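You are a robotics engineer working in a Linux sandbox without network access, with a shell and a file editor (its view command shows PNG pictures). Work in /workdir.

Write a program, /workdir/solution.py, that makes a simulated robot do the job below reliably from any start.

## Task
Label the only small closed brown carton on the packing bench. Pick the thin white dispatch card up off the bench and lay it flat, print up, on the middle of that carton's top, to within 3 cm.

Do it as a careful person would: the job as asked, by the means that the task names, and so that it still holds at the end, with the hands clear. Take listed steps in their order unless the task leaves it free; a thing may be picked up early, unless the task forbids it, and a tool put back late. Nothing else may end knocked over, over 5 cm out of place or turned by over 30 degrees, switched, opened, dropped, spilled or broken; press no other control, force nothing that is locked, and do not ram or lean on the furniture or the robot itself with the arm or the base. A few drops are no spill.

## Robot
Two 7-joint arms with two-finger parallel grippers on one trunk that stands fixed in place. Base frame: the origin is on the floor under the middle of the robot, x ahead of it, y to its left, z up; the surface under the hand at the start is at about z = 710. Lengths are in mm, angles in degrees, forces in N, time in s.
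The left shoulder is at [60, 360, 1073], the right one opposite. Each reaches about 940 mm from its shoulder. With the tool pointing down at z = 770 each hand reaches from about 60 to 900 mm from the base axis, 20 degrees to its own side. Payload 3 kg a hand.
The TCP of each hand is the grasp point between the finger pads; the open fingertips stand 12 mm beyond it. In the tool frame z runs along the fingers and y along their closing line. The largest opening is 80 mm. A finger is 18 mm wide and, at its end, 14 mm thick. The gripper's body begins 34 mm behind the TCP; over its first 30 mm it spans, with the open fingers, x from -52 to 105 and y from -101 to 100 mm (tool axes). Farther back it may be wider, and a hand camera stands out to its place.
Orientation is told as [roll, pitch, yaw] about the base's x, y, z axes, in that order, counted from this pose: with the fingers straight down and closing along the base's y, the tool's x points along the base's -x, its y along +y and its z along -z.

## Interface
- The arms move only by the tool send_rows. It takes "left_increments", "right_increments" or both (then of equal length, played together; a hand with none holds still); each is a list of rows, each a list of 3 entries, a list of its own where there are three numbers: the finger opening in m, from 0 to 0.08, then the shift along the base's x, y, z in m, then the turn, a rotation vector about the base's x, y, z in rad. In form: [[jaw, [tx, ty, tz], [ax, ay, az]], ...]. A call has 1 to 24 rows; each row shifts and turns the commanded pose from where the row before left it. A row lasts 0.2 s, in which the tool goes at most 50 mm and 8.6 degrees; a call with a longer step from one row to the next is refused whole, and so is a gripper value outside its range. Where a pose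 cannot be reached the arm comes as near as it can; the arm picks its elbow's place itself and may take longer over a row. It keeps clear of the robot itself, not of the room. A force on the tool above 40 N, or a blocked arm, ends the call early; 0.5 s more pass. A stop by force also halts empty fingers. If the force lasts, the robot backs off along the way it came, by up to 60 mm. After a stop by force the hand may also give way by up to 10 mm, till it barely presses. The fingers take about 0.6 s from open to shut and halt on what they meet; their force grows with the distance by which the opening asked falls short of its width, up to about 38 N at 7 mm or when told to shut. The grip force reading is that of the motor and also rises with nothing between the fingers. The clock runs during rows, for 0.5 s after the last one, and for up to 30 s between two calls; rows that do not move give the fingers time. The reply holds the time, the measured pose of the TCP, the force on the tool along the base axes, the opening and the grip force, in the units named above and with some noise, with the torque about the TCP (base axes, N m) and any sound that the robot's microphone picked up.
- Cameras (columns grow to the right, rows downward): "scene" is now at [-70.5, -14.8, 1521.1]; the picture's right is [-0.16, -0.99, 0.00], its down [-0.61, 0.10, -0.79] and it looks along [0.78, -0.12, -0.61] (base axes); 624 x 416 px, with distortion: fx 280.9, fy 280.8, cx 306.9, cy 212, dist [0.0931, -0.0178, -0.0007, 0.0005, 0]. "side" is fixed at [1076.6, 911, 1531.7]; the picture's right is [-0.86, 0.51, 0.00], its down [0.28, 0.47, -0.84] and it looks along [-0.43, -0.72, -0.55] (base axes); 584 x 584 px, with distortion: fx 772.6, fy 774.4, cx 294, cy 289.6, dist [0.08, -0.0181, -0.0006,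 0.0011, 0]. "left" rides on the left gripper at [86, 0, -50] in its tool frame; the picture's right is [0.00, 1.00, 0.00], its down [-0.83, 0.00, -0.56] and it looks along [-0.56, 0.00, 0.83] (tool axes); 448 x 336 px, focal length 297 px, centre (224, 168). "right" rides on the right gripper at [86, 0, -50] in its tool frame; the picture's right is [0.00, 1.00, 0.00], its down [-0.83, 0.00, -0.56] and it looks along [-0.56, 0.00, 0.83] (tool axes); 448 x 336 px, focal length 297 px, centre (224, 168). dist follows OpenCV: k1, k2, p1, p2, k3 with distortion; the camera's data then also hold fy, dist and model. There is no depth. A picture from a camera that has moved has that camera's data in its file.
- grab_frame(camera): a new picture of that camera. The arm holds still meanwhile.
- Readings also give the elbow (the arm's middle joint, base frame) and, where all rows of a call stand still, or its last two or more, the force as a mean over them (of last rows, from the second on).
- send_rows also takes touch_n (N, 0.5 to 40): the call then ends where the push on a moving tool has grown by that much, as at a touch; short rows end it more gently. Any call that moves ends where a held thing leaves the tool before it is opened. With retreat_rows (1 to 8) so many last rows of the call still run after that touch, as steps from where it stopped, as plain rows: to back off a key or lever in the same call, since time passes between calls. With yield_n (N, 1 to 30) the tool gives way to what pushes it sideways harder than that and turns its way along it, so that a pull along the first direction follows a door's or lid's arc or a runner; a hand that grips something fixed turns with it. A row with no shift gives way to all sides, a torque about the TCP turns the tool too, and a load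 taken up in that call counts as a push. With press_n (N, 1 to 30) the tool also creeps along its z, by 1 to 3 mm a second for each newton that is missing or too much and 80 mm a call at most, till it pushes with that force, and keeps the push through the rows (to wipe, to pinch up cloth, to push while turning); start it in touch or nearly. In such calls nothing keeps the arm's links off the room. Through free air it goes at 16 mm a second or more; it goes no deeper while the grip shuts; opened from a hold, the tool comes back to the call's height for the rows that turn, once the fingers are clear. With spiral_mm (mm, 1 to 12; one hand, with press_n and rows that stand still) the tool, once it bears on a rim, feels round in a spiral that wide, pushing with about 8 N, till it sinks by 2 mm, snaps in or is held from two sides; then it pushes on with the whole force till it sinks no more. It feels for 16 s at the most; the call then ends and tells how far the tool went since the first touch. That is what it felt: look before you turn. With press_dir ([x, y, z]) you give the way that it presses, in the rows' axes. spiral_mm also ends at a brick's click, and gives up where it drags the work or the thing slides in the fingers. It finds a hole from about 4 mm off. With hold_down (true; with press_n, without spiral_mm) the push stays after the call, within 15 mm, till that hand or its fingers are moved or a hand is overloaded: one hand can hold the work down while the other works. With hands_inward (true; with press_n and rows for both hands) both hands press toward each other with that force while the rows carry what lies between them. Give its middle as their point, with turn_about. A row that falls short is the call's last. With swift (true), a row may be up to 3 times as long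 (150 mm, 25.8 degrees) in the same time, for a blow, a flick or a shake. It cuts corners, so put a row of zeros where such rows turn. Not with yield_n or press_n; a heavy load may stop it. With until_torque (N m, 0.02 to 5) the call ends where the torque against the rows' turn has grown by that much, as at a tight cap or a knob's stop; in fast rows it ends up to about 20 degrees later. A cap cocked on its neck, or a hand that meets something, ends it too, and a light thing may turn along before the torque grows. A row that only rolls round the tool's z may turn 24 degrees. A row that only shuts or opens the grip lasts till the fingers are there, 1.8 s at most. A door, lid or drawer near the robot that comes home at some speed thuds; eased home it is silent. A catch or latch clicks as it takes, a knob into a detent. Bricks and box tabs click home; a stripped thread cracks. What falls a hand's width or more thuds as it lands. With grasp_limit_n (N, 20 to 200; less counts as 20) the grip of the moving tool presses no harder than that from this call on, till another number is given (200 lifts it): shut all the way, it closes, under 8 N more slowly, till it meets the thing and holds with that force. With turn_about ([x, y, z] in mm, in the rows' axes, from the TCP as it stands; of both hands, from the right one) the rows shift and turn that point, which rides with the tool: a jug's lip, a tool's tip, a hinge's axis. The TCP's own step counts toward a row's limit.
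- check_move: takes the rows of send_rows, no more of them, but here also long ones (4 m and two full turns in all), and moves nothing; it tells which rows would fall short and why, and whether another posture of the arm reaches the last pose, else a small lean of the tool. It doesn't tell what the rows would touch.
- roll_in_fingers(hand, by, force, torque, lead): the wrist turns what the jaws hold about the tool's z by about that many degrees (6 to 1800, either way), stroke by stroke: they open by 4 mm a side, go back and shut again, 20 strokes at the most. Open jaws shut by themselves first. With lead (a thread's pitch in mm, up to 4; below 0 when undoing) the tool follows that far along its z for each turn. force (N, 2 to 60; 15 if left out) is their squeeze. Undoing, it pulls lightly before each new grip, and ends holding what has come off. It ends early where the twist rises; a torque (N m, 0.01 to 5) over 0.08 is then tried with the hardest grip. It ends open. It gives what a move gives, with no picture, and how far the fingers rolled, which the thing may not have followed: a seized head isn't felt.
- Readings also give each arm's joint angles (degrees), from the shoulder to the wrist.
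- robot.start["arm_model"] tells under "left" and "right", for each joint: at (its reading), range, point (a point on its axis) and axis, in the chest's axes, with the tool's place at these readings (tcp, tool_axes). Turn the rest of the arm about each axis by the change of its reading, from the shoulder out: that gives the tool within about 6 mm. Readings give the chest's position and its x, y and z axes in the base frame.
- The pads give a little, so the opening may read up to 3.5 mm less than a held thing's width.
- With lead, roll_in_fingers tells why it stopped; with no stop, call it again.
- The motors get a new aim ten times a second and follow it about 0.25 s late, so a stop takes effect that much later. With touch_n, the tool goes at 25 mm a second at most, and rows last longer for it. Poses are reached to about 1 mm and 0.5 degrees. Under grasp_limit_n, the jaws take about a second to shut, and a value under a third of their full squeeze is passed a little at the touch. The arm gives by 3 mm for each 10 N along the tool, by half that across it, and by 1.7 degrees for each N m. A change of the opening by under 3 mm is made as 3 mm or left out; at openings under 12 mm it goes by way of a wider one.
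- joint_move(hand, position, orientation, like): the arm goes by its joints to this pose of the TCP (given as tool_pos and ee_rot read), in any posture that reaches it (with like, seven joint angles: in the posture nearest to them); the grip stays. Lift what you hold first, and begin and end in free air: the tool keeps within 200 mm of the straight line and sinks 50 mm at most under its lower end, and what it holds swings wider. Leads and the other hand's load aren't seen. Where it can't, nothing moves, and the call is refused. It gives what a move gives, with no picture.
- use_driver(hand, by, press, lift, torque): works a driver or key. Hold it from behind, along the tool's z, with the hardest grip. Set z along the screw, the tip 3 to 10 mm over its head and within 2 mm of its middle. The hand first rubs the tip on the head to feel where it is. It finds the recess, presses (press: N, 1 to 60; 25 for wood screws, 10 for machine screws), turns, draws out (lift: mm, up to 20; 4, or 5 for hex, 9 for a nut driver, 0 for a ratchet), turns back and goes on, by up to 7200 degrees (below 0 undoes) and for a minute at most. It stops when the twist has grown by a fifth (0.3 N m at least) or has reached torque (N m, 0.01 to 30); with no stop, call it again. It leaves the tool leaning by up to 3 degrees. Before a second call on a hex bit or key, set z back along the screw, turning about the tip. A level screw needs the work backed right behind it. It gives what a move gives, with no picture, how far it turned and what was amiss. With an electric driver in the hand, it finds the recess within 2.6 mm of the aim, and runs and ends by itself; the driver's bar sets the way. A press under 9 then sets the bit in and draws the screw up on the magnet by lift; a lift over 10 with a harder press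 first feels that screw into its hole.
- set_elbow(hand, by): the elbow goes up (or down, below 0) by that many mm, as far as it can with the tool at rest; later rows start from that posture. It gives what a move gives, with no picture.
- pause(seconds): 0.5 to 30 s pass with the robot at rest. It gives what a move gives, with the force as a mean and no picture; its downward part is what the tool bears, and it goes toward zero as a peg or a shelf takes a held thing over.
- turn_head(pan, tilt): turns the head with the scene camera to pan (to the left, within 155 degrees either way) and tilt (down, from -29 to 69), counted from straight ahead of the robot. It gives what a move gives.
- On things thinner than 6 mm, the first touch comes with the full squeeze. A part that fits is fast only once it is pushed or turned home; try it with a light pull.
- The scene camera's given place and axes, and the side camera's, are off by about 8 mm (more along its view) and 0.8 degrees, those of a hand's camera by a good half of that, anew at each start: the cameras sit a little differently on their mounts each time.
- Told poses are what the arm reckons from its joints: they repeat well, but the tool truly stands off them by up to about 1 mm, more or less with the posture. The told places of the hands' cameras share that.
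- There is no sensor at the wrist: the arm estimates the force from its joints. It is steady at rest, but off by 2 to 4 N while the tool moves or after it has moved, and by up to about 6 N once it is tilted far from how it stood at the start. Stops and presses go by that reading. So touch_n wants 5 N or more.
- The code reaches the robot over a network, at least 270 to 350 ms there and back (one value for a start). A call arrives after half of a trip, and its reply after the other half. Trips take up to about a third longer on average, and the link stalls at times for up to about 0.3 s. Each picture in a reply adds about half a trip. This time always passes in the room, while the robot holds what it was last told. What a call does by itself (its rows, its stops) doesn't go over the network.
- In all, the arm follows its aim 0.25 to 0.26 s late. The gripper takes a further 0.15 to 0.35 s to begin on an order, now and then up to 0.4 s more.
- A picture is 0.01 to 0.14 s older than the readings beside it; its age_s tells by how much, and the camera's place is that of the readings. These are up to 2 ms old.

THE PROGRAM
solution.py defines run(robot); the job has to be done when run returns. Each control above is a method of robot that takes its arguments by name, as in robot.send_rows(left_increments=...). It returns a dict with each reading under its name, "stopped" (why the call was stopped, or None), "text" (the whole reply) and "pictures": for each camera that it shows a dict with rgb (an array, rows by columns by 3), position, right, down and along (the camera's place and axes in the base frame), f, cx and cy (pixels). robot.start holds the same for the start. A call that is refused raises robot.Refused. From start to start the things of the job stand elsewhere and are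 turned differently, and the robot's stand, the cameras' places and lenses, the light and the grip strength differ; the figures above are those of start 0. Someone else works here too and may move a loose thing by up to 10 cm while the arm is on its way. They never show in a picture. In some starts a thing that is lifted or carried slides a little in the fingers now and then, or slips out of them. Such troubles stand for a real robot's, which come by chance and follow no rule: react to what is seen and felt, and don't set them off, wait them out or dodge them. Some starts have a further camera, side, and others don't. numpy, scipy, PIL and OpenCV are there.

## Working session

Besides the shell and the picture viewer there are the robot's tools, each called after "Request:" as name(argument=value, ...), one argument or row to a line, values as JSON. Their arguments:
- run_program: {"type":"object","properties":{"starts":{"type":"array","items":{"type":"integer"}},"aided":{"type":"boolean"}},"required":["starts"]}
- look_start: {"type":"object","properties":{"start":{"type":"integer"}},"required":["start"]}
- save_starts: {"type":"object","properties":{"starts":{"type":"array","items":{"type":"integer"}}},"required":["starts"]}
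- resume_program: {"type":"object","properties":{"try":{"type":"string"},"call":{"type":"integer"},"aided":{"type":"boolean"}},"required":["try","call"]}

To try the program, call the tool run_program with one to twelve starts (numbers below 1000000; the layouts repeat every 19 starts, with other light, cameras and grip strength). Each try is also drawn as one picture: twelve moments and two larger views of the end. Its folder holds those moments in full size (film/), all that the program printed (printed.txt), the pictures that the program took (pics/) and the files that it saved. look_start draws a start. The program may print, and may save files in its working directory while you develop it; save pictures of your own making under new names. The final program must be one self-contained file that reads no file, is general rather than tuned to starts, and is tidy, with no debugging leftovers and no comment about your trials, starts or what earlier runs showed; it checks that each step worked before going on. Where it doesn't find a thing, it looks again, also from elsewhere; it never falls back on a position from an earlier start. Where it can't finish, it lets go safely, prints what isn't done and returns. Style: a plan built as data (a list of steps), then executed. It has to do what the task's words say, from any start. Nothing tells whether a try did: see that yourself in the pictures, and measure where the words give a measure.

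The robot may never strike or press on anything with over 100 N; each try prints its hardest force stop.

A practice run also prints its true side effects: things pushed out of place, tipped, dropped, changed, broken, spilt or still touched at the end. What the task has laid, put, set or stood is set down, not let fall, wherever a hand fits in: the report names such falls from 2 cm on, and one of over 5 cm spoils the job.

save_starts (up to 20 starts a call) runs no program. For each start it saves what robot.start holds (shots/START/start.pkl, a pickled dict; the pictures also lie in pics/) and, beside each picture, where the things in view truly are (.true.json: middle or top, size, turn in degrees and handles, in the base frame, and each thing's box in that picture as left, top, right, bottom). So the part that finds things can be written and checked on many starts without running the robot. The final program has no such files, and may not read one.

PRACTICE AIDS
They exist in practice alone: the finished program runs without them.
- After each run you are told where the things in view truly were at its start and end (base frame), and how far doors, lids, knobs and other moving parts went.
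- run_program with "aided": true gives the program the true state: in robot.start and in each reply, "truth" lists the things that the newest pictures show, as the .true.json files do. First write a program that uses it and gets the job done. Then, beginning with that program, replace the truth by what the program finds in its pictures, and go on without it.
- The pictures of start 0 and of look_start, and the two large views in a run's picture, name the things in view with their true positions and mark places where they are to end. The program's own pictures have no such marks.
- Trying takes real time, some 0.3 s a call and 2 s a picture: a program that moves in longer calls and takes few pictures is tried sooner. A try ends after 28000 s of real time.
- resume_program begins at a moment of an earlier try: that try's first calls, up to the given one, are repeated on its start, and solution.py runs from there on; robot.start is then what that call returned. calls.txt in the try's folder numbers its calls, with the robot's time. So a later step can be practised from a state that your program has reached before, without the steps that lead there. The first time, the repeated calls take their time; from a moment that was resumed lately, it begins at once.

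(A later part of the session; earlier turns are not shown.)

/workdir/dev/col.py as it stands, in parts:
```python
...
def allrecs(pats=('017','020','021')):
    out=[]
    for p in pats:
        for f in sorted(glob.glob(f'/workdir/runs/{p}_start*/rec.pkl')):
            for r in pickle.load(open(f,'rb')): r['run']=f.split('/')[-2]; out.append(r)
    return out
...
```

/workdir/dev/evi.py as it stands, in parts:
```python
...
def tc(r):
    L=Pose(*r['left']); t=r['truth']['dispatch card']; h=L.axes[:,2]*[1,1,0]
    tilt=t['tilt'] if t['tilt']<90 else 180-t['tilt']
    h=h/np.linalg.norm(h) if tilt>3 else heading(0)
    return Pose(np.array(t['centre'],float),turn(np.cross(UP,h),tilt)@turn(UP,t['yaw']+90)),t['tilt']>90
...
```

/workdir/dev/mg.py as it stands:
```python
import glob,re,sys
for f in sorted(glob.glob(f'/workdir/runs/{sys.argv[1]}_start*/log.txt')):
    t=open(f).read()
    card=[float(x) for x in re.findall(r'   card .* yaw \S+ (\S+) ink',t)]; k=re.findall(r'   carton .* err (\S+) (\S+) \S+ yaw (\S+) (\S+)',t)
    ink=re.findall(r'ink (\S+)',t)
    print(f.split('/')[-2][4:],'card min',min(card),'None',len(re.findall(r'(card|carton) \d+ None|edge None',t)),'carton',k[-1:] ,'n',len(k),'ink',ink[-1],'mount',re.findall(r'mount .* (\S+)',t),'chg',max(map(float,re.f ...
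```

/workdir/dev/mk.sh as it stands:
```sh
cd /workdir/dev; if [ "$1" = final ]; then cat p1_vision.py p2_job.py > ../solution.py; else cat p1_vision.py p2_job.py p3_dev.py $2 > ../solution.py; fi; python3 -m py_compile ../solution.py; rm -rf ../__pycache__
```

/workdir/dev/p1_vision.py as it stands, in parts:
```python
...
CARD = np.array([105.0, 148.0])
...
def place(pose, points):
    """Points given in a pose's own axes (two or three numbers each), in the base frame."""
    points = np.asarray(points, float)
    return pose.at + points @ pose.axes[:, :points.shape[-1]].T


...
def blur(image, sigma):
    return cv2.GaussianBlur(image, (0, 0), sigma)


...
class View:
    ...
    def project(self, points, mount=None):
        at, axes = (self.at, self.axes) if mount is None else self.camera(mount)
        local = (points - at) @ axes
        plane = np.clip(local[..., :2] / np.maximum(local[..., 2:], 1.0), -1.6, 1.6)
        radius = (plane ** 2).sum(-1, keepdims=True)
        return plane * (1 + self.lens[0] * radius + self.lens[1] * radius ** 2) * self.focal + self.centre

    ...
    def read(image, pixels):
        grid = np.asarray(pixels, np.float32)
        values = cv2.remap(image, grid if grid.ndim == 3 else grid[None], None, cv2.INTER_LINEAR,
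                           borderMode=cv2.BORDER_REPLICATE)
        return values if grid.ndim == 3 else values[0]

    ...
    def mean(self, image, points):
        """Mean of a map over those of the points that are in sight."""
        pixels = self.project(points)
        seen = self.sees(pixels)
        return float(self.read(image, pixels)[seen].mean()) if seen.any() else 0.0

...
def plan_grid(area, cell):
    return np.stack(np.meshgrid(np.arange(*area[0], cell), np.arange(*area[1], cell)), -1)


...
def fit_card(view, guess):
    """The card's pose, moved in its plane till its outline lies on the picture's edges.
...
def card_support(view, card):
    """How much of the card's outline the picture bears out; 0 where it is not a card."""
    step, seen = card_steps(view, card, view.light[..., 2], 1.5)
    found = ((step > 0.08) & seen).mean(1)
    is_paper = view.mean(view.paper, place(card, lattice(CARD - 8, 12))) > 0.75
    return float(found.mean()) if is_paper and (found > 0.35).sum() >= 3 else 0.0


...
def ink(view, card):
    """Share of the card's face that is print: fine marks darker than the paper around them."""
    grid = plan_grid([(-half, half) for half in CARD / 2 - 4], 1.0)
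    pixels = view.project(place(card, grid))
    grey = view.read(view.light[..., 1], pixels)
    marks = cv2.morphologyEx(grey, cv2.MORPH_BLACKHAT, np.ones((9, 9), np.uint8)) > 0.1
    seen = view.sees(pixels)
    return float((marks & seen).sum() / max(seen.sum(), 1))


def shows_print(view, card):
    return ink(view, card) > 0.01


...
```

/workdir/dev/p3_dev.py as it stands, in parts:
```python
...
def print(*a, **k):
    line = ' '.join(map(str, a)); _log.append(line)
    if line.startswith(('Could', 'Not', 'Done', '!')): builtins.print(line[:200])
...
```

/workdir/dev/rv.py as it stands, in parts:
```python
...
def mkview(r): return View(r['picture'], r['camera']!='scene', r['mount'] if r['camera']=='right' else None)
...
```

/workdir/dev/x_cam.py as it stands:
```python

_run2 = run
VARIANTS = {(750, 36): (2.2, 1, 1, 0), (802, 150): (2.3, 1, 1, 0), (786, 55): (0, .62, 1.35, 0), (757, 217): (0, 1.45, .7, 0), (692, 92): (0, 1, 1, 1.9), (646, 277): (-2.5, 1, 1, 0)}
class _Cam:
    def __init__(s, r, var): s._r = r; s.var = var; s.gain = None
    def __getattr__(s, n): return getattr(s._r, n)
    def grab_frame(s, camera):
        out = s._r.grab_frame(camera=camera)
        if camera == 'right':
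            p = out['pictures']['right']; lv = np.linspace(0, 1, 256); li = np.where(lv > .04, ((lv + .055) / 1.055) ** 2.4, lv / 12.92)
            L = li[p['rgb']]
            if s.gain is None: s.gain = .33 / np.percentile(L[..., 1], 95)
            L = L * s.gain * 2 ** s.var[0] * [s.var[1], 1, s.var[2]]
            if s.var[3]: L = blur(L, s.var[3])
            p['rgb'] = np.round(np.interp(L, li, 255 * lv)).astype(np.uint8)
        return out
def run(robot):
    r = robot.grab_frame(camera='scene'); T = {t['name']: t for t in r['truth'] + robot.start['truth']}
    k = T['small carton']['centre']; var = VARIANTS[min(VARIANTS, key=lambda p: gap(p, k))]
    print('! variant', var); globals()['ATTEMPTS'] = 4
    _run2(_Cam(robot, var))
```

```bash
cd /workdir/dev; grep -E "card [0-9]|==" /workdir/runs/052_start415/log.txt | cut -c1-130 | head -32; cat > evq.py <<'E'
from evi import *
R=allrecs(('017','020','021','022','030','039','051','052')); P=[];tiles=[]
for r in R:
    if r['camera']!='right' or 'dispatch card' not in r['truth'] or r['mount'] is None: continue
    if not r['step'].startswith(('find the carton','slide','lay','centre','turn','carry')): continue
    v=mkview(r); c,down=tc(r)
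    if c.at[2]>810 and not down: continue
    if np.linalg.norm(v.project(c.at[None])[0]-v.centre)>70 or np.linalg.norm(v.at-c.at)<200: continue
    c=fit_card(v,c); s=card_support(v,c)
    if s<0.8: continue
    grid=plan_grid([(-h,h) for h in CARD/2-6],1.0); px=v.project(place(c,grid)); grey=v.read(v.light[...,1],px)
    F=[]
    for sg,k in((0.01,9),(1.5,13),(2,17)):
        bh=cv2.morphologyEx(blur(grey,sg),cv2.MORPH_BLACKHAT,np.ones((k,k),np.uint8)); F+=[np.percentile(bh,99),np.percentile(bh,97)]
    P.append((down,np.linalg.norm(v.at-c.at),c.at[2],*F,r['run'],r['call']))
    if r['run']=='052_start415' and len(tiles)<12: tiles.append(cv2.resize(v.read(v.picture['rgb'].astype(np.uint8),px),(200,280)))
np.set_printoptions(precision=3,suppress=True,linewidth=150)
up=[p for p in P if not p[0]]; dn=[p for p in P if p[0]]
print(len(up),len(dn))
for p in sorted(up,key=lambda p:p[5])[:10]: print('up',np.array(p[1:9]),p[9:])
for p in sorted(dn,key=lambda p:-p[5])[:10]: print('dn',np.array(p[1:9]),p[9:])
while len(tiles)<12: tiles.append(tiles[0]*0)
cv2.imwrite('/tmp/d.png',np.vstack([np.hstack(tiles[:6]),np.hstack(tiles[6:])])[...,::-1])
E
python evq.py
```

```text
== clear the view call 0 t 0 cpu 0
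== gauge the camera call 4 t 7.3 cpu 0
   card 6 true [600.0, -303.0, 710.0] -90.0 tilt 0 err 6.6 -10.8 0.0 yaw -0.3 1.00 ink 0.000
   card 9 true [600.0, -303.0, 710.0] -90.0 tilt 0 err -12.5 -9.3 16.0 yaw 0.3 1.00 ink 0.003
   card 15 true [600.0, -303.0, 710.0] -90.0 tilt 0 err -1.4 -11.4 13.4 yaw 0.4 1.00 ink 0.015
   card 18 true [600.0, -303.0, 710.0] -90.0 tilt 0 err -28.9 -6.7 22.4 yaw 0.4 1.00 ink 0.021
   card 21 true [600.0, -303.0, 710.0] -90.0 tilt 0 err -8.9 9.1 15.0 yaw 0.4 1.00 ink 0.005
== find the bench's front edge call 21 t 30.9 cpu 2
== find the carton and the card call 26 t 39.3 cpu 3
   card 34 true [600.0, -303.0, 710.0] -90.0 tilt 0 err -2.3 0.3 0.0 yaw -0.0 1.00 ink 0.002
== slide the card over the bench's edge call 37 t 55.3 cpu 5
   card 48 true [590.0, -224.0, 710.0] -90.0 tilt 0 err -2.1 1.3 0.0 yaw 0.0 1.00 ink 0.005
   card 62 true [574.0, -142.0, 710.0] -90.0 tilt 0 err -1.2 0.7 0.0 yaw -0.0 1.00 ink 0.006
== take the card by its faces call 65 t 106.6 cpu 6
   card 74 true [574.0, -142.0, 710.0] -90.0 tilt 0 err -0.6 0.5 0.0 yaw -0.7 1.00 ink 0.008
   card 82 true [603.0, -142.0, 935.0] -90.0 tilt 0 err 0.3 0.5 -0.4 yaw -0.8 0.94 ink 0.019
== turn the card print up call 82 t 137.5 cpu 7
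   card 89 true [602.0, -141.0, 935.0] 140.0 tilt 180 err 1.8 1.3 0.0 yaw -0.8 0.95 ink 0.012
== carry the card to the carton call 89 t 149.5 cpu 7
   card 95 true [688.0, 85.0, 922.0] 154.0 tilt 165 err -0.2 -4.7 1.5 yaw -1.9 0.88 ink 0.017
== lay the card down call 95 t 157.9 cpu 7
   card 97 true [691.0, 92.0, 828.0] 153.0 tilt 165 err -0.2 -1.3 0.2 yaw -0.5 0.95 ink 0.016
   card 110 true [691.0, 98.0, 801.0] 146.0 tilt 180 err 0.4 -0.4 0.0 yaw -0.1 1.00 ink 0.005
== check the result call 113 t 194.5 cpu 8
== find the carton and the card call 113 t 194.5 cpu 8
   card 115 true [691.0, 98.0, 801.0] 146.0 tilt 180 err 0.4 -0.5 0.0 yaw -0.2 1.00 ink 0.005
== check the result call 118 t 202.3 cpu 8
== find the carton and the card call 118 t 202.3 cpu 8
   card 120 true [691.0, 98.0, 801.0] 146.0 tilt 180 err 0.2 -0.5 0.0 yaw -0.0 1.00 ink 0.005
== check the result call 123 t 210.2 cpu 9
== find the carton and the card call 123 t 210.2 cpu 9
   card 125 true [691.0, 98.0, 801.0] 146.0 tilt 180 err 0.3 -0.6 0.0 yaw -0.1 1.00 ink 0.005
255 22
up [379.419 710.      0.098   0.061   0.069   0.046   0.053   0.036] ('052_start403', 132)
up [319.836 710.      0.086   0.06    0.07    0.052   0.068   0.05 ] ('052_start415', 51)
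up [369.171 710.      0.073   0.053   0.071   0.049   0.068   0.048] ('052_start415', 34)
up [319.785 710.      0.085   0.061   0.072   0.052   0.064   0.045] ('052_start415', 65)
up [339.494 710.      0.118   0.079   0.077   0.054   0.058   0.042] ('052_start403', 135)
up [320.262 710.      0.083   0.06    0.078   0.061   0.111   0.067] ('052_start415', 37)
up [479.975 801.      0.118   0.075   0.08    0.052   0.068   0.047] ('052_start403', 173)
up [361.781 710.      0.089   0.061   0.08    0.054   0.075   0.051] ('052_start415', 48)
up [379.294 710.      0.113   0.076   0.084   0.059   0.067   0.048] ('051_start403', 42)
up [370.871 710.      0.102   0.076   0.084   0.061   0.078   0.056] ('051_start415', 31)
dn [667.284 710.      0.202   0.087   0.55    0.202   0.867   0.427] ('022_start1', 100)
dn [386.718 922.953   0.119   0.015   0.292   0.05    0.459   0.146] ('022_start2', 86)
dn [453.708 829.798   0.111   0.01    0.256   0.06    0.413   0.173] ('022_start2', 88)
dn [442.922 828.199   0.173   0.083   0.239   0.095   0.305   0.129] ('052_start415', 97)
dn [413.869 935.001   0.076   0.015   0.206   0.029   0.433   0.041] ('022_start2', 80)
dn [400.777 935.      0.063   0.026   0.047   0.032   0.048   0.035] ('052_start415', 89)
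dn [240.368 801.      0.034   0.018   0.044   0.028   0.073   0.054] ('052_start415', 128)
dn [239.487 801.      0.032   0.017   0.044   0.029   0.071   0.053] ('052_start415', 118)
dn [239.658 801.      0.033   0.016   0.044   0.028   0.074   0.057] ('052_start415', 123)
dn [240.398 801.      0.033   0.018   0.043   0.029   0.07    0.053] ('052_start415', 113)
```

View /tmp/d.png

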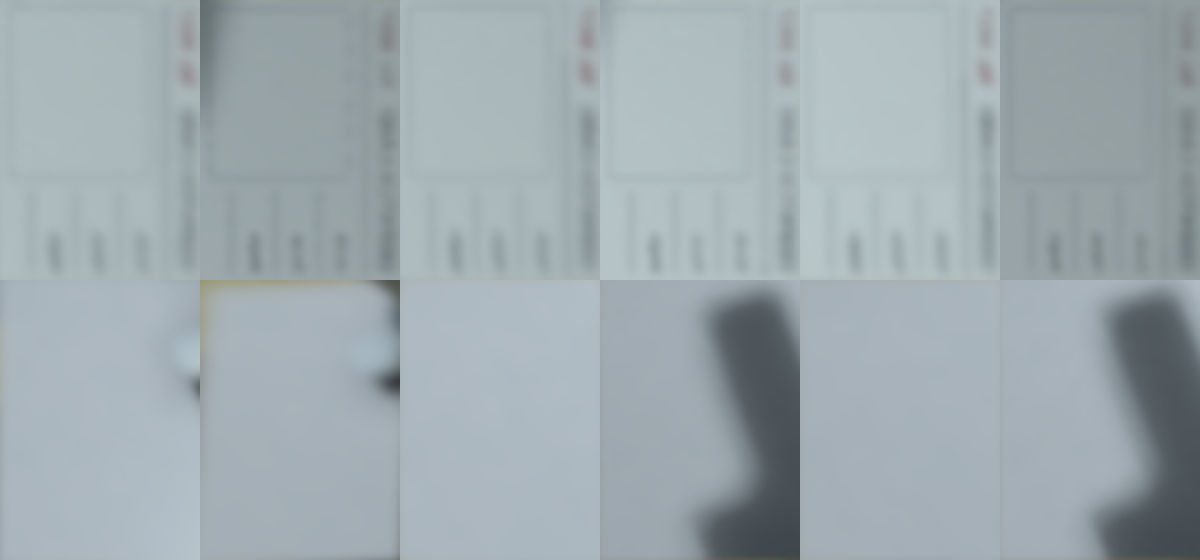

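```bash
cd /workdir/dev; cat > evq.py <<'E'
from evi import *
R=allrecs(('017','020','021','022','030','039','040','051','052')); P=[]
rng=np.random.default_rng(0)
def meas(v,c):
    grid=plan_grid([(-h,h) for h in CARD/2-6],1.0); px=v.project(place(c,grid)); grey=v.read(v.light[...,1],px)
    bh=cv2.morphologyEx(grey,cv2.MORPH_BLACKHAT,np.ones((9,9),np.uint8))
    m,t=np.percentile(bh,[50,98]); return m,t,t-3*m,(bh>0.04+3*m).mean()
for r in R:
    if r['camera']!='right' or 'dispatch card' not in r['truth'] or r['mount'] is None: continue
    if not r['step'].startswith(('find the carton','slide','lay','centre')): continue
    v=mkview(r); c,down=tc(r)
    if c.at[2]>810: continue
    if np.linalg.norm(v.project(c.at[None])[0]-v.centre)>70 or not 200<np.linalg.norm(v.at-c.at)<560: continue
    c=fit_card(v,c); s=card_support(v,c)
    if s<0.8: continue
    P.append((down,np.linalg.norm(v.at-c.at),c.at[2],*meas(v,c),r['run'],r['call']))
    if down:
        for sd in (3,6):
            v2=mkview(dict(r,picture=dict(r['picture'],rgb=r['picture']['rgb']+rng.normal(0,sd,(336,448,1)))))
            P.append((down,np.linalg.norm(v.at-c.at),c.at[2],*meas(v2,c),r['run'],'noise%d'%sd))
np.set_printoptions(precision=3,suppress=True,linewidth=150)
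up=[p for p in P if not p[0]]; dn=[p for p in P if p[0]]
print(len(up),len(dn),'max grain',max(p[3] for p in up))
for p in sorted(up,key=lambda p:p[6])[:8]: print('up',np.array(p[1:7]),p[7:])
for p in sorted(dn,key=lambda p:-p[6])[:6]: print('dn',np.array(p[1:7]),p[7:])
E
python evq.py
```

```text
259 42 max grain 0.012596845626831055
up [369.171 710.      0.      0.062   0.061   0.051] ('052_start415', 34)
up [319.785 710.      0.001   0.071   0.068   0.054] ('052_start415', 65)
up [319.836 710.      0.001   0.07    0.068   0.054] ('052_start415', 51)
up [320.262 710.      0.001   0.07    0.067   0.055] ('052_start415', 37)
up [379.419 710.      0.      0.075   0.075   0.057] ('052_start403', 132)
up [361.781 710.      0.      0.074   0.072   0.06 ] ('052_start415', 48)
up [467.669 801.      0.      0.077   0.076   0.061] ('051_start415', 115)
up [361.521 710.      0.001   0.075   0.074   0.063] ('052_start415', 62)
dn [239.658 801.      0.012   0.067   0.03    0.009] ('052_start415', 'noise6')
dn [240.398 801.      0.011   0.063   0.029   0.009] ('052_start415', 'noise6')
dn [240.368 801.      0.013   0.065   0.026   0.007] ('052_start415', 'noise6')
dn [239.487 801.      0.011   0.061   0.027   0.007] ('052_start415', 'noise6')
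dn [240.368 801.      0.      0.024   0.024   0.004] ('052_start415', 128)
dn [239.658 801.      0.      0.024   0.024   0.002] ('052_start415', 123)
```

```bash
cd /workdir/dev; python - <<'E'
s=open('p1_vision.py').read()
def rep(a,b):
    global s
    assert s.count(a)==1,a
    s=s.replace(a,b)
rep('''    """Share of the card's face that is print: fine marks darker than the paper around them."""
    grid = plan_grid([(-half, half) for half in CARD / 2 - 4], 1.0)
''','''    """Share of the card's face that is print: fine dark marks that stand out from the picture's grain."""
    grid = plan_grid([(-half, half) for half in CARD / 2 - 6], 1.0)
''')
rep('''    marks = cv2.morphologyEx(grey, cv2.MORPH_BLACKHAT, np.ones((9, 9), np.uint8)) > 0.1
''','''    darker = cv2.morphologyEx(grey, cv2.MORPH_BLACKHAT, np.ones((9, 9), np.uint8))
    marks = darker > 0.04 + 3 * np.median(darker)
''')
rep('ink(view, card) > 0.01','ink(view, card) > 0.025')
open('p1_vision.py','w').write(s)
E
sh mk.sh dev x_cam.py
```

```text
(no output)
```

Request:
run_program(
  starts=[415],
  aided=true,
)

```text
start 415: the program ran to its end; ended at 167 s after 94 calls; force stops 0; side effects: none; picture: runs/053_start415/film.png
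truly, at the start (base frame, mm): dispatch card middle [600.0, -303.0, 710.0], turned -90.0 degrees; small carton middle [692.0, 92.0, 755.0], turned -30.0 degrees; packing carton front flap middle [920.0, 365.0, 870.0], turned to 6.0 degrees (shut -90.0, open 60.0); packing carton right flap middle [980.0, 281.0, 866.0], turned to 5.0 degrees (shut -90.0, open 60.0)
truly, at the end (base frame, mm): dispatch card middle [689.0, 94.0, 801.0], turned -117.0 degrees; small carton middle [692.0, 92.0, 755.0], turned -30.0 degrees
truly, parts that move: packing carton front flap turns from -90 (shut) to 60 (open) degrees: 6 at the start, 6 to 6 on the way, 6 at the end; packing carton right flap turns from -90 (shut) to 60 (open) degrees: 5 at the start, 5 to 5 on the way, 5 at the end
! variant (0, 1, 1, 1.9)
Done: the card lies print up on the carton, 6 mm from its middle.
```

```bash
cd /workdir/dev; python -W ignore mg.py 053; sh mk.sh final; awk '{ if (length($0)>115) print FILENAME": "FNR": "length($0) }' ../solution.py; grep -c -i -E "truth|open\(|pickle|imwrite|debug|trial" ../solution.py; diff final_v2.py ../solution.py
```

```text
start415 card min 0.82 None 0 carton [('-1.5', '-4.3', '2.9', '0.82')] n 2 ink 0.047 mount ['0.75'] chg 0.0 strokes 2 moved 0 
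0
146a147,155
> def brighten(rgb):
>     """A dim picture as a longer exposure would have shown it."""
>     levels = np.linspace(0, 1, 256)
>     light = np.where(levels > 0.04, ((levels + 0.055) / 1.055) ** 2.4, levels / 12.92)
>     taken = np.interp(rgb / 255, levels, light)
>     gain = max(1.0, 0.2 / max(np.percentile(taken[..., 1], 95), 1e-4))
>     return np.interp(gain * taken, light, 255 * levels).astype(np.float32)
> 
> 
157c166
<         rgb = np.asarray(picture["rgb"], np.float32) + 4
---
>         rgb = np.asarray(picture["rgb"], np.float32)
164,165c173
<         self.light = np.log(blur(rgb, 0.8))
<         soft = np.log(blur(rgb, 1.3))
---
>         self.light, soft = (np.log(brighten(blur(rgb, sigma)) + 4) for sigma in (0.8, 1.3))
319,320c327,328
<     """Share of the card's face that is print: fine marks darker than the paper around them."""
<     grid = plan_grid([(-half, half) for half in CARD / 2 - 4], 1.0)
---
>     """Share of the card's face that is print: fine dark marks that stand out from the picture's grain."""
>     grid = plan_grid([(-half, half) for half in CARD / 2 - 6], 1.0)
323c331,332
<     marks = cv2.morphologyEx(grey, cv2.MORPH_BLACKHAT, np.ones((9, 9), np.uint8)) > 0.1
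---
>     darker = cv2.morphologyEx(grey, cv2.MORPH_BLACKHAT, np.ones((9, 9), np.uint8))
>     marks = darker > 0.04 + 3 * np.median(darker)
329c338
<     return ink(view, card) > 0.01
---
>     return ink(view, card) > 0.025
750a760
>         self.change = CHANGE    # by how much the views from there may differ
759c769,774
<         picture = self.robot.grab_frame(camera=camera)["pictures"][camera]
---
>         """A new view; that of a dim camera is the mean of several pictures, which has less grain."""
>         frames = []
>         while len(frames) < 8 and sum(np.percentile(frame, 95) for frame in frames) < 90:
>             picture = self.robot.grab_frame(camera=camera)["pictures"][camera]
>             frames.append(picture["rgb"])
>         picture = dict(picture, rgb=np.mean(frames, 0))
810c825,833
<         self.carton, _ = self.track("small carton", find_carton, self.carton)
---
>         known = self.carton
>         self.carton, _ = self.track("small carton", find_carton, known)
>         if known is not None and gap(known.at, self.carton.at) > 8:
>             self.change = CHANGE
> 
>     def note_card(self, card, view, lies_on):
>         """Note where the card lies and which way up; where a view shows no print, a closer one decides."""
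>         self.card, self.card_on = card, lies_on
>         self.print_up = shows_print(view, card) or shows_print(self.look_at(card.at, 0.0, 260.0, 58.0), card)
814,815c837
<         self.card, view = self.track("card", find_card, known)
<         self.card_on, self.print_up = "bench", shows_print(view, self.card)
---
>         self.note_card(*self.track("card", find_card, known), "bench")
841c863
<         self.card, self.card_on, self.print_up = card, "carton", shows_print(view, card)
---
>         self.note_card(card, view, "carton")
843c865
<         if changed_area(bare, view, self.carton) > CHANGE:
---
>         if changed_area(bare, view, self.carton) > self.change:
1001c1023
<         card = find_card(self.snap("right"), around(self.card.at, 40))
---
>         card = find_card(self.snap("right"), around(self.card.at, 40), support=0.5)
1056,1057c1078,1082
<         if changed_area(self.lookout[1], view, self.carton) > CHANGE:
<             raise Setback("the carton has moved")
---
>         change = changed_area(self.lookout[1], view, self.carton)
>         if change > self.change:
>             # Unless the next look finds the carton elsewhere, shade alone makes such a change.
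>             self.change = 2 * change
>             raise Setback("the carton seems to have moved")
```

Request:
run_program(
  starts=[500,501,502,503,504,505,506,507,508,509],
)

```text
start 500: the program ran to its end; ended at 169 s after 95 calls; force stops 0; side effects: none; picture: runs/054_start500/film.png
truly, at the start (base frame, mm): dispatch card middle [763.0, -286.0, 710.0], turned -90.0 degrees; small carton middle [786.0, 55.0, 755.0], turned -159.0 degrees
truly, at the end (base frame, mm): dispatch card middle [788.0, 57.0, 801.0], turned -69.0 degrees; small carton middle [786.0, 55.0, 755.0], turned -159.0 degrees
truly, parts that move: sheet end turns from -120 (shut) to 120 (open) degrees: 0 at the start, 0 to 0 on the way, 0 at the end; packing carton right flap turns from -90 (shut) to 60 (open) degrees: 5 at the start, 5 to 5 on the way, 5 at the end; packing carton front flap turns from -90 (shut) to 60 (open) degrees: 6 at the start, 6 to 6 on the way, 6 at the end
Done: the card lies print up on the carton, 4 mm from its middle.

start 501: the program ran to its end; ended at 178 s after 104 calls; force stops 0; side effects: none; picture: runs/054_start501/film.png
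truly, at the start (base frame, mm): dispatch card middle [743.0, -4.0, 710.0], turned -90.0 degrees; small carton middle [757.0, 217.0, 755.0], turned -148.0 degrees; packing carton front flap middle [870.0, 365.0, 870.0], turned to 6.0 degrees (shut -90.0, open 60.0); packing carton right flap middle [930.0, 280.0, 866.0], turned to 5.0 degrees (shut -90.0, open 60.0); packing carton left flap middle [930.0, 450.0, 866.0], turned to 7.0 degrees (shut -90.0, open 60.0); packing carton back flap middle [989.0, 365.0, 870.0], turned to 4.0 degrees (shut -90.0, open 60.0); packing carton middle [930.0, 365.0, 773.0], turned -90.0 degrees
truly, at the end (base frame, mm): dispatch card middle [757.0, 216.0, 801.0], turned -59.0 degrees; small carton middle [757.0, 217.0, 755.0], turned -148.0 degrees
truly, parts that move: packing carton front flap turns from -90 (shut) to 60 (open) degrees: 6 at the start, 6 to 6 on the way, 6 at the end; packing carton right flap turns from -90 (shut) to 60 (open) degrees: 5 at the start, 5 to 5 on the way, 5 at the end; packing carton left flap turns from -90 (shut) to 60 (open) degrees: 7 at the start, 7 to 7 on the way, 7 at the end; packing carton back flap turns from -90 (shut) to 60 (open) degrees: 4 at the start, 4 to 4 on the way, 4 at the end; parcel scale tare button slides from 0 (shut) to 2 (open) mm: -0 at the start, -0 to -0 on the way, -0 at the end
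Done: the card lies print up on the carton, 1 mm from its middle.

start 502: the program ran to its end; ended at 168 s after 95 calls; force stops 0; side effects: none; picture: runs/054_start502/film.png
truly, at the start (base frame, mm): dispatch card middle [785.0, -233.0, 710.0], turned -90.0 degrees; small carton middle [846.0, 11.0, 755.0], turned -83.0 degrees; packing carton front flap middle [870.0, 365.0, 870.0], turned to 6.0 degrees (shut -90.0, open 60.0); packing carton right flap middle [930.0, 280.0, 866.0], turned to 5.0 degrees (shut -90.0, open 60.0); packing carton middle [930.0, 365.0, 773.0], turned -90.0 degrees; packing carton left flap middle [930.0, 450.0, 866.0], turned to 7.0 degrees (shut -90.0, open 60.0)
truly, at the end (base frame, mm): dispatch card middle [845.0, 10.0, 801.0], turned -83.0 degrees; small carton middle [846.0, 11.0, 755.0], turned -83.0 degrees
truly, parts that move: packing carton front flap turns from -90 (shut) to 60 (open) degrees: 6 at the start, 6 to 6 on the way, 6 at the end; packing carton right flap turns from -90 (shut) to 60 (open) degrees: 5 at the start, 5 to 5 on the way, 5 at the end; packing carton left flap turns from -90 (shut) to 60 (open) degrees: 7 at the start, 7 to 7 on the way, 7 at the end; sheet end turns from -120 (shut) to 120 (open) degrees: 0 at the start, 0 to 0 on the way, 0 at the end; sheet end turns from -120 (shut) to 120 (open) degrees: 0 at the start, 0 to 0 on the way, 0 at the end; sheet end turns from -120 (shut) to 120 (open) degrees: 0 at the start, 0 to 0 on the way, 0 at the end; sheet end turns from -120 (shut) to 120 (open) degrees: -0 at the start, -0 to -0 on the way, -0 at the end; packing carton back flap turns from -90 (shut) to 60 (open) degrees: 4 at the start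, 4 to 4 on the way, 4 at the end
Done: the card lies print up on the carton, 1 mm from its middle.

start 503: the program ran to its end; ended at 164 s after 93 calls; force stops 0; side effects: none; picture: runs/054_start503/film.png
truly, at the start (base frame, mm): dispatch card middle [733.0, -325.0, 710.0], turned -90.0 degrees; small carton middle [889.0, 22.0, 755.0], turned -82.0 degrees; packing carton front flap middle [920.0, 365.0, 870.0], turned to 6.0 degrees (shut -90.0, open 60.0); packing carton right flap middle [980.0, 281.0, 866.0], turned to 5.0 degrees (shut -90.0, open 60.0)
truly, at the end (base frame, mm): dispatch card middle [892.0, 23.0, 801.0], turned -82.0 degrees; small carton middle [889.0, 22.0, 755.0], turned -82.0 degrees
truly, parts that move: packing carton front flap turns from -90 (shut) to 60 (open) degrees: 6 at the start, 6 to 6 on the way, 6 at the end; packing carton right flap turns from -90 (shut) to 60 (open) degrees: 5 at the start, 5 to 5 on the way, 5 at the end; packing carton back flap turns from -90 (shut) to 60 (open) degrees: 4 at the start, 4 to 4 on the way, 4 at the end
Done: the card lies print up on the carton, 5 mm from its middle.

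start 504: the program ran to its end; ended at 143 s after 83 calls; force stops 0; side effects: none; picture: runs/054_start504/film.png
truly, at the start (base frame, mm): dispatch card middle [743.0, -256.0, 710.0], turned -90.0 degrees; small carton middle [867.0, 194.0, 755.0], turned 115.0 degrees
truly, at the end (base frame, mm): dispatch card middle [865.0, 194.0, 801.0], turned -66.0 degrees; small carton middle [867.0, 194.0, 755.0], turned 115.0 degrees
truly, parts that move: packing carton right flap turns from -90 (shut) to 60 (open) degrees: 5 at the start, 5 to 5 on the way, 5 at the end; packing carton front flap turns from -90 (shut) to 60 (open) degrees: 6 at the start, 6 to 6 on the way, 6 at the end; packing carton back flap turns from -90 (shut) to 60 (open) degrees: 4 at the start, 4 to 4 on the way, 4 at the end; packing carton left flap turns from -90 (shut) to 60 (open) degrees: 7 at the start, 7 to 7 on the way, 7 at the end; parcel scale tare button slides from 0 (shut) to 2 (open) mm: -0 at the start, -0 to -0 on the way, -0 at the end
Done: the card lies print up on the carton, 2 mm from its middle.

start 505: the program ran to its end; ended at 218 s after 121 calls; force stops 0; side effects: none; picture: runs/054_start505/film.png
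truly, at the start (base frame, mm): dispatch card middle [828.0, -358.0, 710.0], turned -90.0 degrees; small carton middle [768.0, 254.0, 755.0], turned -23.0 degrees; packing carton front flap middle [920.0, 315.0, 870.0], turned to 6.0 degrees (shut -90.0, open 60.0); packing carton right flap middle [980.0, 230.0, 866.0], turned to 5.0 degrees (shut -90.0, open 60.0); packing carton left flap middle [980.0, 400.0, 866.0], turned to 7.0 degrees (shut -90.0, open 60.0); packing carton middle [980.0, 315.0, 773.0], turned -90.0 degrees; packing carton back flap middle [1039.0, 315.0, 870.0], turned to 4.0 degrees (shut -90.0, open 60.0)
truly, at the end (base frame, mm): dispatch card middle [771.0, 259.0, 801.0], turned -25.0 degrees; small carton middle [768.0, 254.0, 755.0], turned -23.0 degrees
truly, parts that move: packing carton front flap turns from -90 (shut) to 60 (open) degrees: 6 at the start, 6 to 6 on the way, 6 at the end; packing carton right flap turns from -90 (shut) to 60 (open) degrees: 5 at the start, 5 to 5 on the way, 5 at the end; packing carton left flap turns from -90 (shut) to 60 (open) degrees: 7 at the start, 7 to 7 on the way, 7 at the end; packing carton back flap turns from -90 (shut) to 60 (open) degrees: 4 at the start, 4 to 4 on the way, 4 at the end; sheet end turns from -120 (shut) to 120 (open) degrees: 0 at the start, 0 to 0 on the way, 0 at the end; sheet end turns from -120 (shut) to 120 (open) degrees: 0 at the start, 0 to 0 on the way, 0 at the end; sheet end turns from -120 (shut) to 120 (open) degrees: 0 at the start, 0 to 0 on the way, 0 at the end; sheet end turns from -120 (shut) to 120 (open) degrees: 0 at the start, 0 to 0 on the way, 0 at the end
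Done: the card lies print up on the carton, 8 mm from its middle.

start 506: the program ran to its end; ended at 158 s after 93 calls; force stops 0; side effects: none; picture: runs/054_start506/film.png
truly, at the start (base frame, mm): dispatch card middle [746.0, -261.0, 710.0], turned -90.0 degrees; small carton middle [801.0, 51.0, 755.0], turned 111.0 degrees
truly, at the end (base frame, mm): dispatch card middle [804.0, 54.0, 801.0], turned -70.0 degrees; small carton middle [801.0, 51.0, 755.0], turned 111.0 degrees
truly, parts that move: packing carton right flap turns from -90 (shut) to 60 (open) degrees: 5 at the start, 5 to 5 on the way, 5 at the end; packing carton front flap turns from -90 (shut) to 60 (open) degrees: 6 at the start, 6 to 6 on the way, 6 at the end
Done: the card lies print up on the carton, 6 mm from its middle.

start 507: the program ran to its end; ended at 129 s after 82 calls; force stops 0; side effects: none; picture: runs/054_start507/film.png
truly, at the start (base frame, mm): dispatch card middle [610.0, -193.0, 710.0], turned -90.0 degrees; small carton middle [735.0, 78.0, 755.0], turned -160.0 degrees
truly, at the end (base frame, mm): dispatch card middle [734.0, 79.0, 801.0], turned -70.0 degrees; small carton middle [735.0, 78.0, 755.0], turned -160.0 degrees
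truly, parts that move: packing carton right flap turns from -90 (shut) to 60 (open) degrees: 5 at the start, 5 to 5 on the way, 5 at the end; packing carton front flap turns from -90 (shut) to 60 (open) degrees: 6 at the start, 6 to 6 on the way, 6 at the end
Done: the card lies print up on the carton, 2 mm from its middle.

start 508: the program ran to its end; ended at 167 s after 95 calls; force stops 0; side effects: none; picture: runs/054_start508/film.png
truly, at the start (base frame, mm): dispatch card middle [832.0, -200.0, 710.0], turned -90.0 degrees; small carton middle [878.0, 136.0, 755.0], turned -153.0 degrees; packing carton front flap middle [920.0, 365.0, 870.0], turned to 6.0 degrees (shut -90.0, open 60.0); packing carton right flap middle [980.0, 281.0, 866.0], turned to 5.0 degrees (shut -90.0, open 60.0)
truly, at the end (base frame, mm): dispatch card middle [877.0, 136.0, 801.0], turned -64.0 degrees; small carton middle [878.0, 136.0, 755.0], turned -153.0 degrees
truly, parts that move: packing carton front flap turns from -90 (shut) to 60 (open) degrees: 6 at the start, 6 to 6 on the way, 6 at the end; packing carton right flap turns from -90 (shut) to 60 (open) degrees: 5 at the start, 5 to 5 on the way, 5 at the end; sheet end turns from -120 (shut) to 120 (open) degrees: 0 at the start, 0 to 0 on the way, 0 at the end; sheet end turns from -120 (shut) to 120 (open) degrees: -0 at the start, -0 to -0 on the way, -0 at the end; packing carton back flap turns from -90 (shut) to 60 (open) degrees: 4 at the start, 4 to 4 on the way, 4 at the end; packing carton left flap turns from -90 (shut) to 60 (open) degrees: 7 at the start, 7 to 7 on the way, 7 at the end
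Done: the card lies print up on the carton, 1 mm from its middle.

start 509: the program ran to its end; ended at 165 s after 93 calls; force stops 0; side effects: none; picture: runs/054_start509/film.png
truly, at the start (base frame, mm): dispatch card middle [679.0, -94.0, 710.0], turned -90.0 degrees; small carton middle [645.0, 304.0, 755.0], turned -135.0 degrees; packing carton front flap middle [870.0, 315.0, 870.0], turned to 6.0 degrees (shut -90.0, open 60.0); packing carton right flap middle [930.0, 230.0, 866.0], turned to 5.0 degrees (shut -90.0, open 60.0); packing carton middle [930.0, 315.0, 773.0], turned -90.0 degrees; packing carton back flap middle [989.0, 315.0, 870.0], turned to 4.0 degrees (shut -90.0, open 60.0)
truly, at the end (base frame, mm): dispatch card middle [650.0, 304.0, 801.0], turned -46.0 degrees; small carton middle [645.0, 304.0, 755.0], turned -135.0 degrees
truly, parts that move: packing carton front flap turns from -90 (shut) to 60 (open) degrees: 6 at the start, 6 to 6 on the way, 6 at the end; packing carton right flap turns from -90 (shut) to 60 (open) degrees: 5 at the start, 5 to 5 on the way, 5 at the end; packing carton back flap turns from -90 (shut) to 60 (open) degrees: 4 at the start, 4 to 4 on the way, 4 at the end; packing carton left flap turns from -90 (shut) to 60 (open) degrees: 7 at the start, 7 to 7 on the way, 7 at the end; parcel scale tare button slides from 0 (shut) to 2 (open) mm: -0 at the start, -0 to -0 on the way, -0 at the end
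Done: the card lies print up on the carton, 6 mm from its middle.
```

Request:
run_program(
  starts=[510,511,512,513,514,515,516,517,518],
)

```text
start 510: the program ran to its end; ended at 175 s after 106 calls; force stops 0; side effects: none; picture: runs/055_start510/film.png
truly, at the start (base frame, mm): dispatch card middle [600.0, -303.0, 710.0], turned -90.0 degrees; small carton middle [692.0, 92.0, 755.0], turned -30.0 degrees
truly, at the end (base frame, mm): dispatch card middle [692.0, 93.0, 801.0], turned -119.0 degrees; small carton middle [692.0, 92.0, 755.0], turned -30.0 degrees
truly, parts that move: packing carton right flap turns from -90 (shut) to 60 (open) degrees: 5 at the start, 5 to 5 on the way, 5 at the end; packing carton front flap turns from -90 (shut) to 60 (open) degrees: 6 at the start, 6 to 6 on the way, 6 at the end
Done: the card lies print up on the carton, 3 mm from its middle.

start 511: the program ran to its end; ended at 159 s after 95 calls; force stops 0; side effects: none; picture: runs/055_start511/film.png
truly, at the start (base frame, mm): dispatch card middle [700.0, -363.0, 710.0], turned -90.0 degrees; small carton middle [811.0, 26.0, 755.0], turned 78.0 degrees
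truly, at the end (base frame, mm): dispatch card middle [808.0, 26.0, 801.0], turned -100.0 degrees; small carton middle [811.0, 26.0, 755.0], turned 78.0 degrees
truly, parts that move: packing carton right flap turns from -90 (shut) to 60 (open) degrees: 5 at the start, 5 to 5 on the way, 5 at the end; packing carton front flap turns from -90 (shut) to 60 (open) degrees: 6 at the start, 6 to 6 on the way, 6 at the end; packing carton back flap turns from -90 (shut) to 60 (open) degrees: 4 at the start, 4 to 4 on the way, 4 at the end
Done: the card lies print up on the carton, 3 mm from its middle.

start 512: the program ran to its end; ended at 136 s after 82 calls; force stops 0; side effects: none; picture: runs/055_start512/film.png
truly, at the start (base frame, mm): dispatch card middle [638.0, -175.0, 710.0], turned -90.0 degrees; small carton middle [597.0, 120.0, 755.0], turned 174.0 degrees; packing carton front flap middle [920.0, 365.0, 870.0], turned to 6.0 degrees (shut -90.0, open 60.0)
truly, at the end (base frame, mm): dispatch card middle [593.0, 119.0, 801.0], turned -94.0 degrees; small carton middle [597.0, 120.0, 755.0], turned 174.0 degrees
truly, parts that move: packing carton front flap turns from -90 (shut) to 60 (open) degrees: 6 at the start, 6 to 6 on the way, 6 at the end
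Done: the card lies print up on the carton, 3 mm from its middle.

start 513: the program ran to its end; ended at 166 s after 94 calls; force stops 0; side effects: none; picture: runs/055_start513/film.png
truly, at the start (base frame, mm): dispatch card middle [700.0, -362.0, 710.0], turned -90.0 degrees; small carton middle [646.0, 277.0, 755.0], turned -119.0 degrees
truly, at the end (base frame, mm): dispatch card middle [649.0, 278.0, 801.0], turned -29.0 degrees; small carton middle [646.0, 277.0, 755.0], turned -119.0 degrees
truly, parts that move: packing carton front flap turns from -90 (shut) to 60 (open) degrees: 6 at the start, 6 to 6 on the way, 6 at the end; packing carton right flap turns from -90 (shut) to 60 (open) degrees: 5 at the start, 5 to 5 on the way, 5 at the end; packing carton left flap turns from -90 (shut) to 60 (open) degrees: 7 at the start, 7 to 7 on the way, 7 at the end; packing carton back flap turns from -90 (shut) to 60 (open) degrees: 4 at the start, 4 to 4 on the way, 4 at the end
Done: the card lies print up on the carton, 3 mm from its middle.

start 514: the program ran to its end; ended at 160 s after 95 calls; force stops 0; side effects: none; picture: runs/055_start514/film.png
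truly, at the start (base frame, mm): dispatch card middle [732.0, -295.0, 710.0], turned -90.0 degrees; small carton middle [685.0, 76.0, 755.0], turned -52.0 degrees; packing carton front flap middle [870.0, 365.0, 870.0], turned to 6.0 degrees (shut -90.0, open 60.0); packing carton right flap middle [930.0, 280.0, 866.0], turned to 5.0 degrees (shut -90.0, open 60.0); packing carton middle [930.0, 365.0, 773.0], turned -90.0 degrees; packing carton left flap middle [930.0, 450.0, 866.0], turned to 7.0 degrees (shut -90.0, open 60.0)
truly, at the end (base frame, mm): dispatch card middle [687.0, 78.0, 801.0], turned -52.0 degrees; small carton middle [685.0, 76.0, 755.0], turned -52.0 degrees
truly, parts that move: packing carton front flap turns from -90 (shut) to 60 (open) degrees: 6 at the start, 6 to 6 on the way, 6 at the end; packing carton right flap turns from -90 (shut) to 60 (open) degrees: 5 at the start, 5 to 5 on the way, 5 at the end; packing carton left flap turns from -90 (shut) to 60 (open) degrees: 7 at the start, 7 to 7 on the way, 7 at the end; sheet end turns from -120 (shut) to 120 (open) degrees: 0 at the start, 0 to 0 on the way, 0 at the end
Done: the card lies print up on the carton, 4 mm from its middle.

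start 515: the program ran to its end; ended at 161 s after 94 calls; force stops 0; side effects: none; picture: runs/055_start515/film.png
truly, at the start (base frame, mm): dispatch card middle [724.0, -344.0, 710.0], turned -90.0 degrees; small carton middle [750.0, 36.0, 755.0], turned -11.0 degrees
truly, at the end (base frame, mm): dispatch card middle [753.0, 34.0, 801.0], turned -100.0 degrees; small carton middle [750.0, 36.0, 755.0], turned -11.0 degrees
truly, parts that move: packing carton right flap turns from -90 (shut) to 60 (open) degrees: 5 at the start, 5 to 5 on the way, 5 at the end; packing carton front flap turns from -90 (shut) to 60 (open) degrees: 6 at the start, 6 to 6 on the way, 6 at the end
Done: the card lies print up on the carton, 4 mm from its middle.

start 516: the program ran to its end; ended at 174 s after 94 calls; force stops 0; side effects: none; picture: runs/055_start516/film.png
truly, at the start (base frame, mm): dispatch card middle [706.0, -275.0, 710.0], turned -90.0 degrees; small carton middle [581.0, 304.0, 755.0], turned -136.0 degrees; packing carton front flap middle [870.0, 365.0, 870.0], turned to 6.0 degrees (shut -90.0, open 60.0); packing carton right flap middle [930.0, 280.0, 866.0], turned to 5.0 degrees (shut -90.0, open 60.0)
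truly, at the end (base frame, mm): dispatch card middle [579.0, 300.0, 801.0], turned -46.0 degrees; small carton middle [581.0, 304.0, 755.0], turned -136.0 degrees
truly, parts that move: packing carton front flap turns from -90 (shut) to 60 (open) degrees: 6 at the start, 6 to 6 on the way, 6 at the end; packing carton right flap turns from -90 (shut) to 60 (open) degrees: 5 at the start, 5 to 5 on the way, 5 at the end; sheet end turns from -120 (shut) to 120 (open) degrees: 0 at the start, 0 to 0 on the way, 0 at the end; packing carton left flap turns from -90 (shut) to 60 (open) degrees: 7 at the start, 7 to 7 on the way, 7 at the end; packing carton back flap turns from -90 (shut) to 60 (open) degrees: 4 at the start, 4 to 4 on the way, 4 at the end
Done: the card lies print up on the carton, 3 mm from its middle.

start 517: the program ran to its end; ended at 137 s after 82 calls; force stops 0; side effects: none; picture: runs/055_start517/film.png
truly, at the start (base frame, mm): dispatch card middle [582.0, 82.0, 710.0], turned -90.0 degrees; small carton middle [802.0, 150.0, 755.0], turned -26.0 degrees; packing carton front flap middle [870.0, 415.0, 870.0], turned to 6.0 degrees (shut -90.0, open 60.0); packing carton right flap middle [930.0, 330.0, 866.0], turned to 5.0 degrees (shut -90.0, open 60.0)
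truly, at the end (base frame, mm): dispatch card middle [800.0, 152.0, 801.0], turned -113.0 degrees; small carton middle [802.0, 150.0, 755.0], turned -26.0 degrees
truly, parts that move: packing carton front flap turns from -90 (shut) to 60 (open) degrees: 6 at the start, 6 to 6 on the way, 6 at the end; packing carton right flap turns from -90 (shut) to 60 (open) degrees: 5 at the start, 5 to 5 on the way, 5 at the end; packing carton back flap turns from -90 (shut) to 60 (open) degrees: 4 at the start, 4 to 4 on the way, 4 at the end; packing carton left flap turns from -90 (shut) to 60 (open) degrees: 7 at the start, 7 to 7 on the way, 7 at the end
Done: the card lies print up on the carton, 5 mm from its middle.

start 518: the program ran to its end; ended at 162 s after 94 calls; force stops 0; side effects: none; picture: runs/055_start518/film.png
truly, at the start (base frame, mm): dispatch card middle [690.0, -177.0, 710.0], turned -90.0 degrees; small carton middle [623.0, 358.0, 755.0], turned 163.0 degrees
truly, at the end (base frame, mm): dispatch card middle [623.0, 356.0, 801.0], turned -16.0 degrees; small carton middle [623.0, 358.0, 755.0], turned 163.0 degrees
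truly, parts that move: packing carton front flap turns from -90 (shut) to 60 (open) degrees: 6 at the start, 6 to 6 on the way, 6 at the end; packing carton right flap turns from -90 (shut) to 60 (open) degrees: 5 at the start, 5 to 5 on the way, 5 at the end; packing carton back flap turns from -90 (shut) to 60 (open) degrees: 4 at the start, 4 to 4 on the way, 4 at the end; packing carton left flap turns from -90 (shut) to 60 (open) degrees: 7 at the start, 7 to 7 on the way, 7 at the end; parcel scale tare button slides from 0 (shut) to 2 (open) mm: -0 at the start, -0 to -0 on the way, -0 at the end
Done: the card lies print up on the carton, 1 mm from its middle.
```

```bash
cd /workdir/dev; python - <<'E'
import glob,cv2,numpy as np
tiles=[]
for d in sorted(glob.glob('/workdir/runs/05[45]_start*')):
    im=cv2.imread(sorted(glob.glob(d+'/pics/*right.png'))[-1])
    im=cv2.resize(im[70:250,130:320],None,fx=1.4,fy=1.4,interpolation=cv2.INTER_CUBIC)[::-1,::-1].copy()
    cv2.putText(im,d.split('start')[1],(5,22),0,0.8,(0,0,255),2); tiles.append(im)
while len(tiles)%5: tiles.append(tiles[0]*0)
cv2.imwrite('/tmp/m.png',np.vstack([np.hstack(tiles[i:i+5]) for i in range(0,len(tiles),5)]))
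E
cat p1_vision.py p2_job.py | cmp - ../solution.py && echo final-build-in-place
```

```text
final-build-in-place
```

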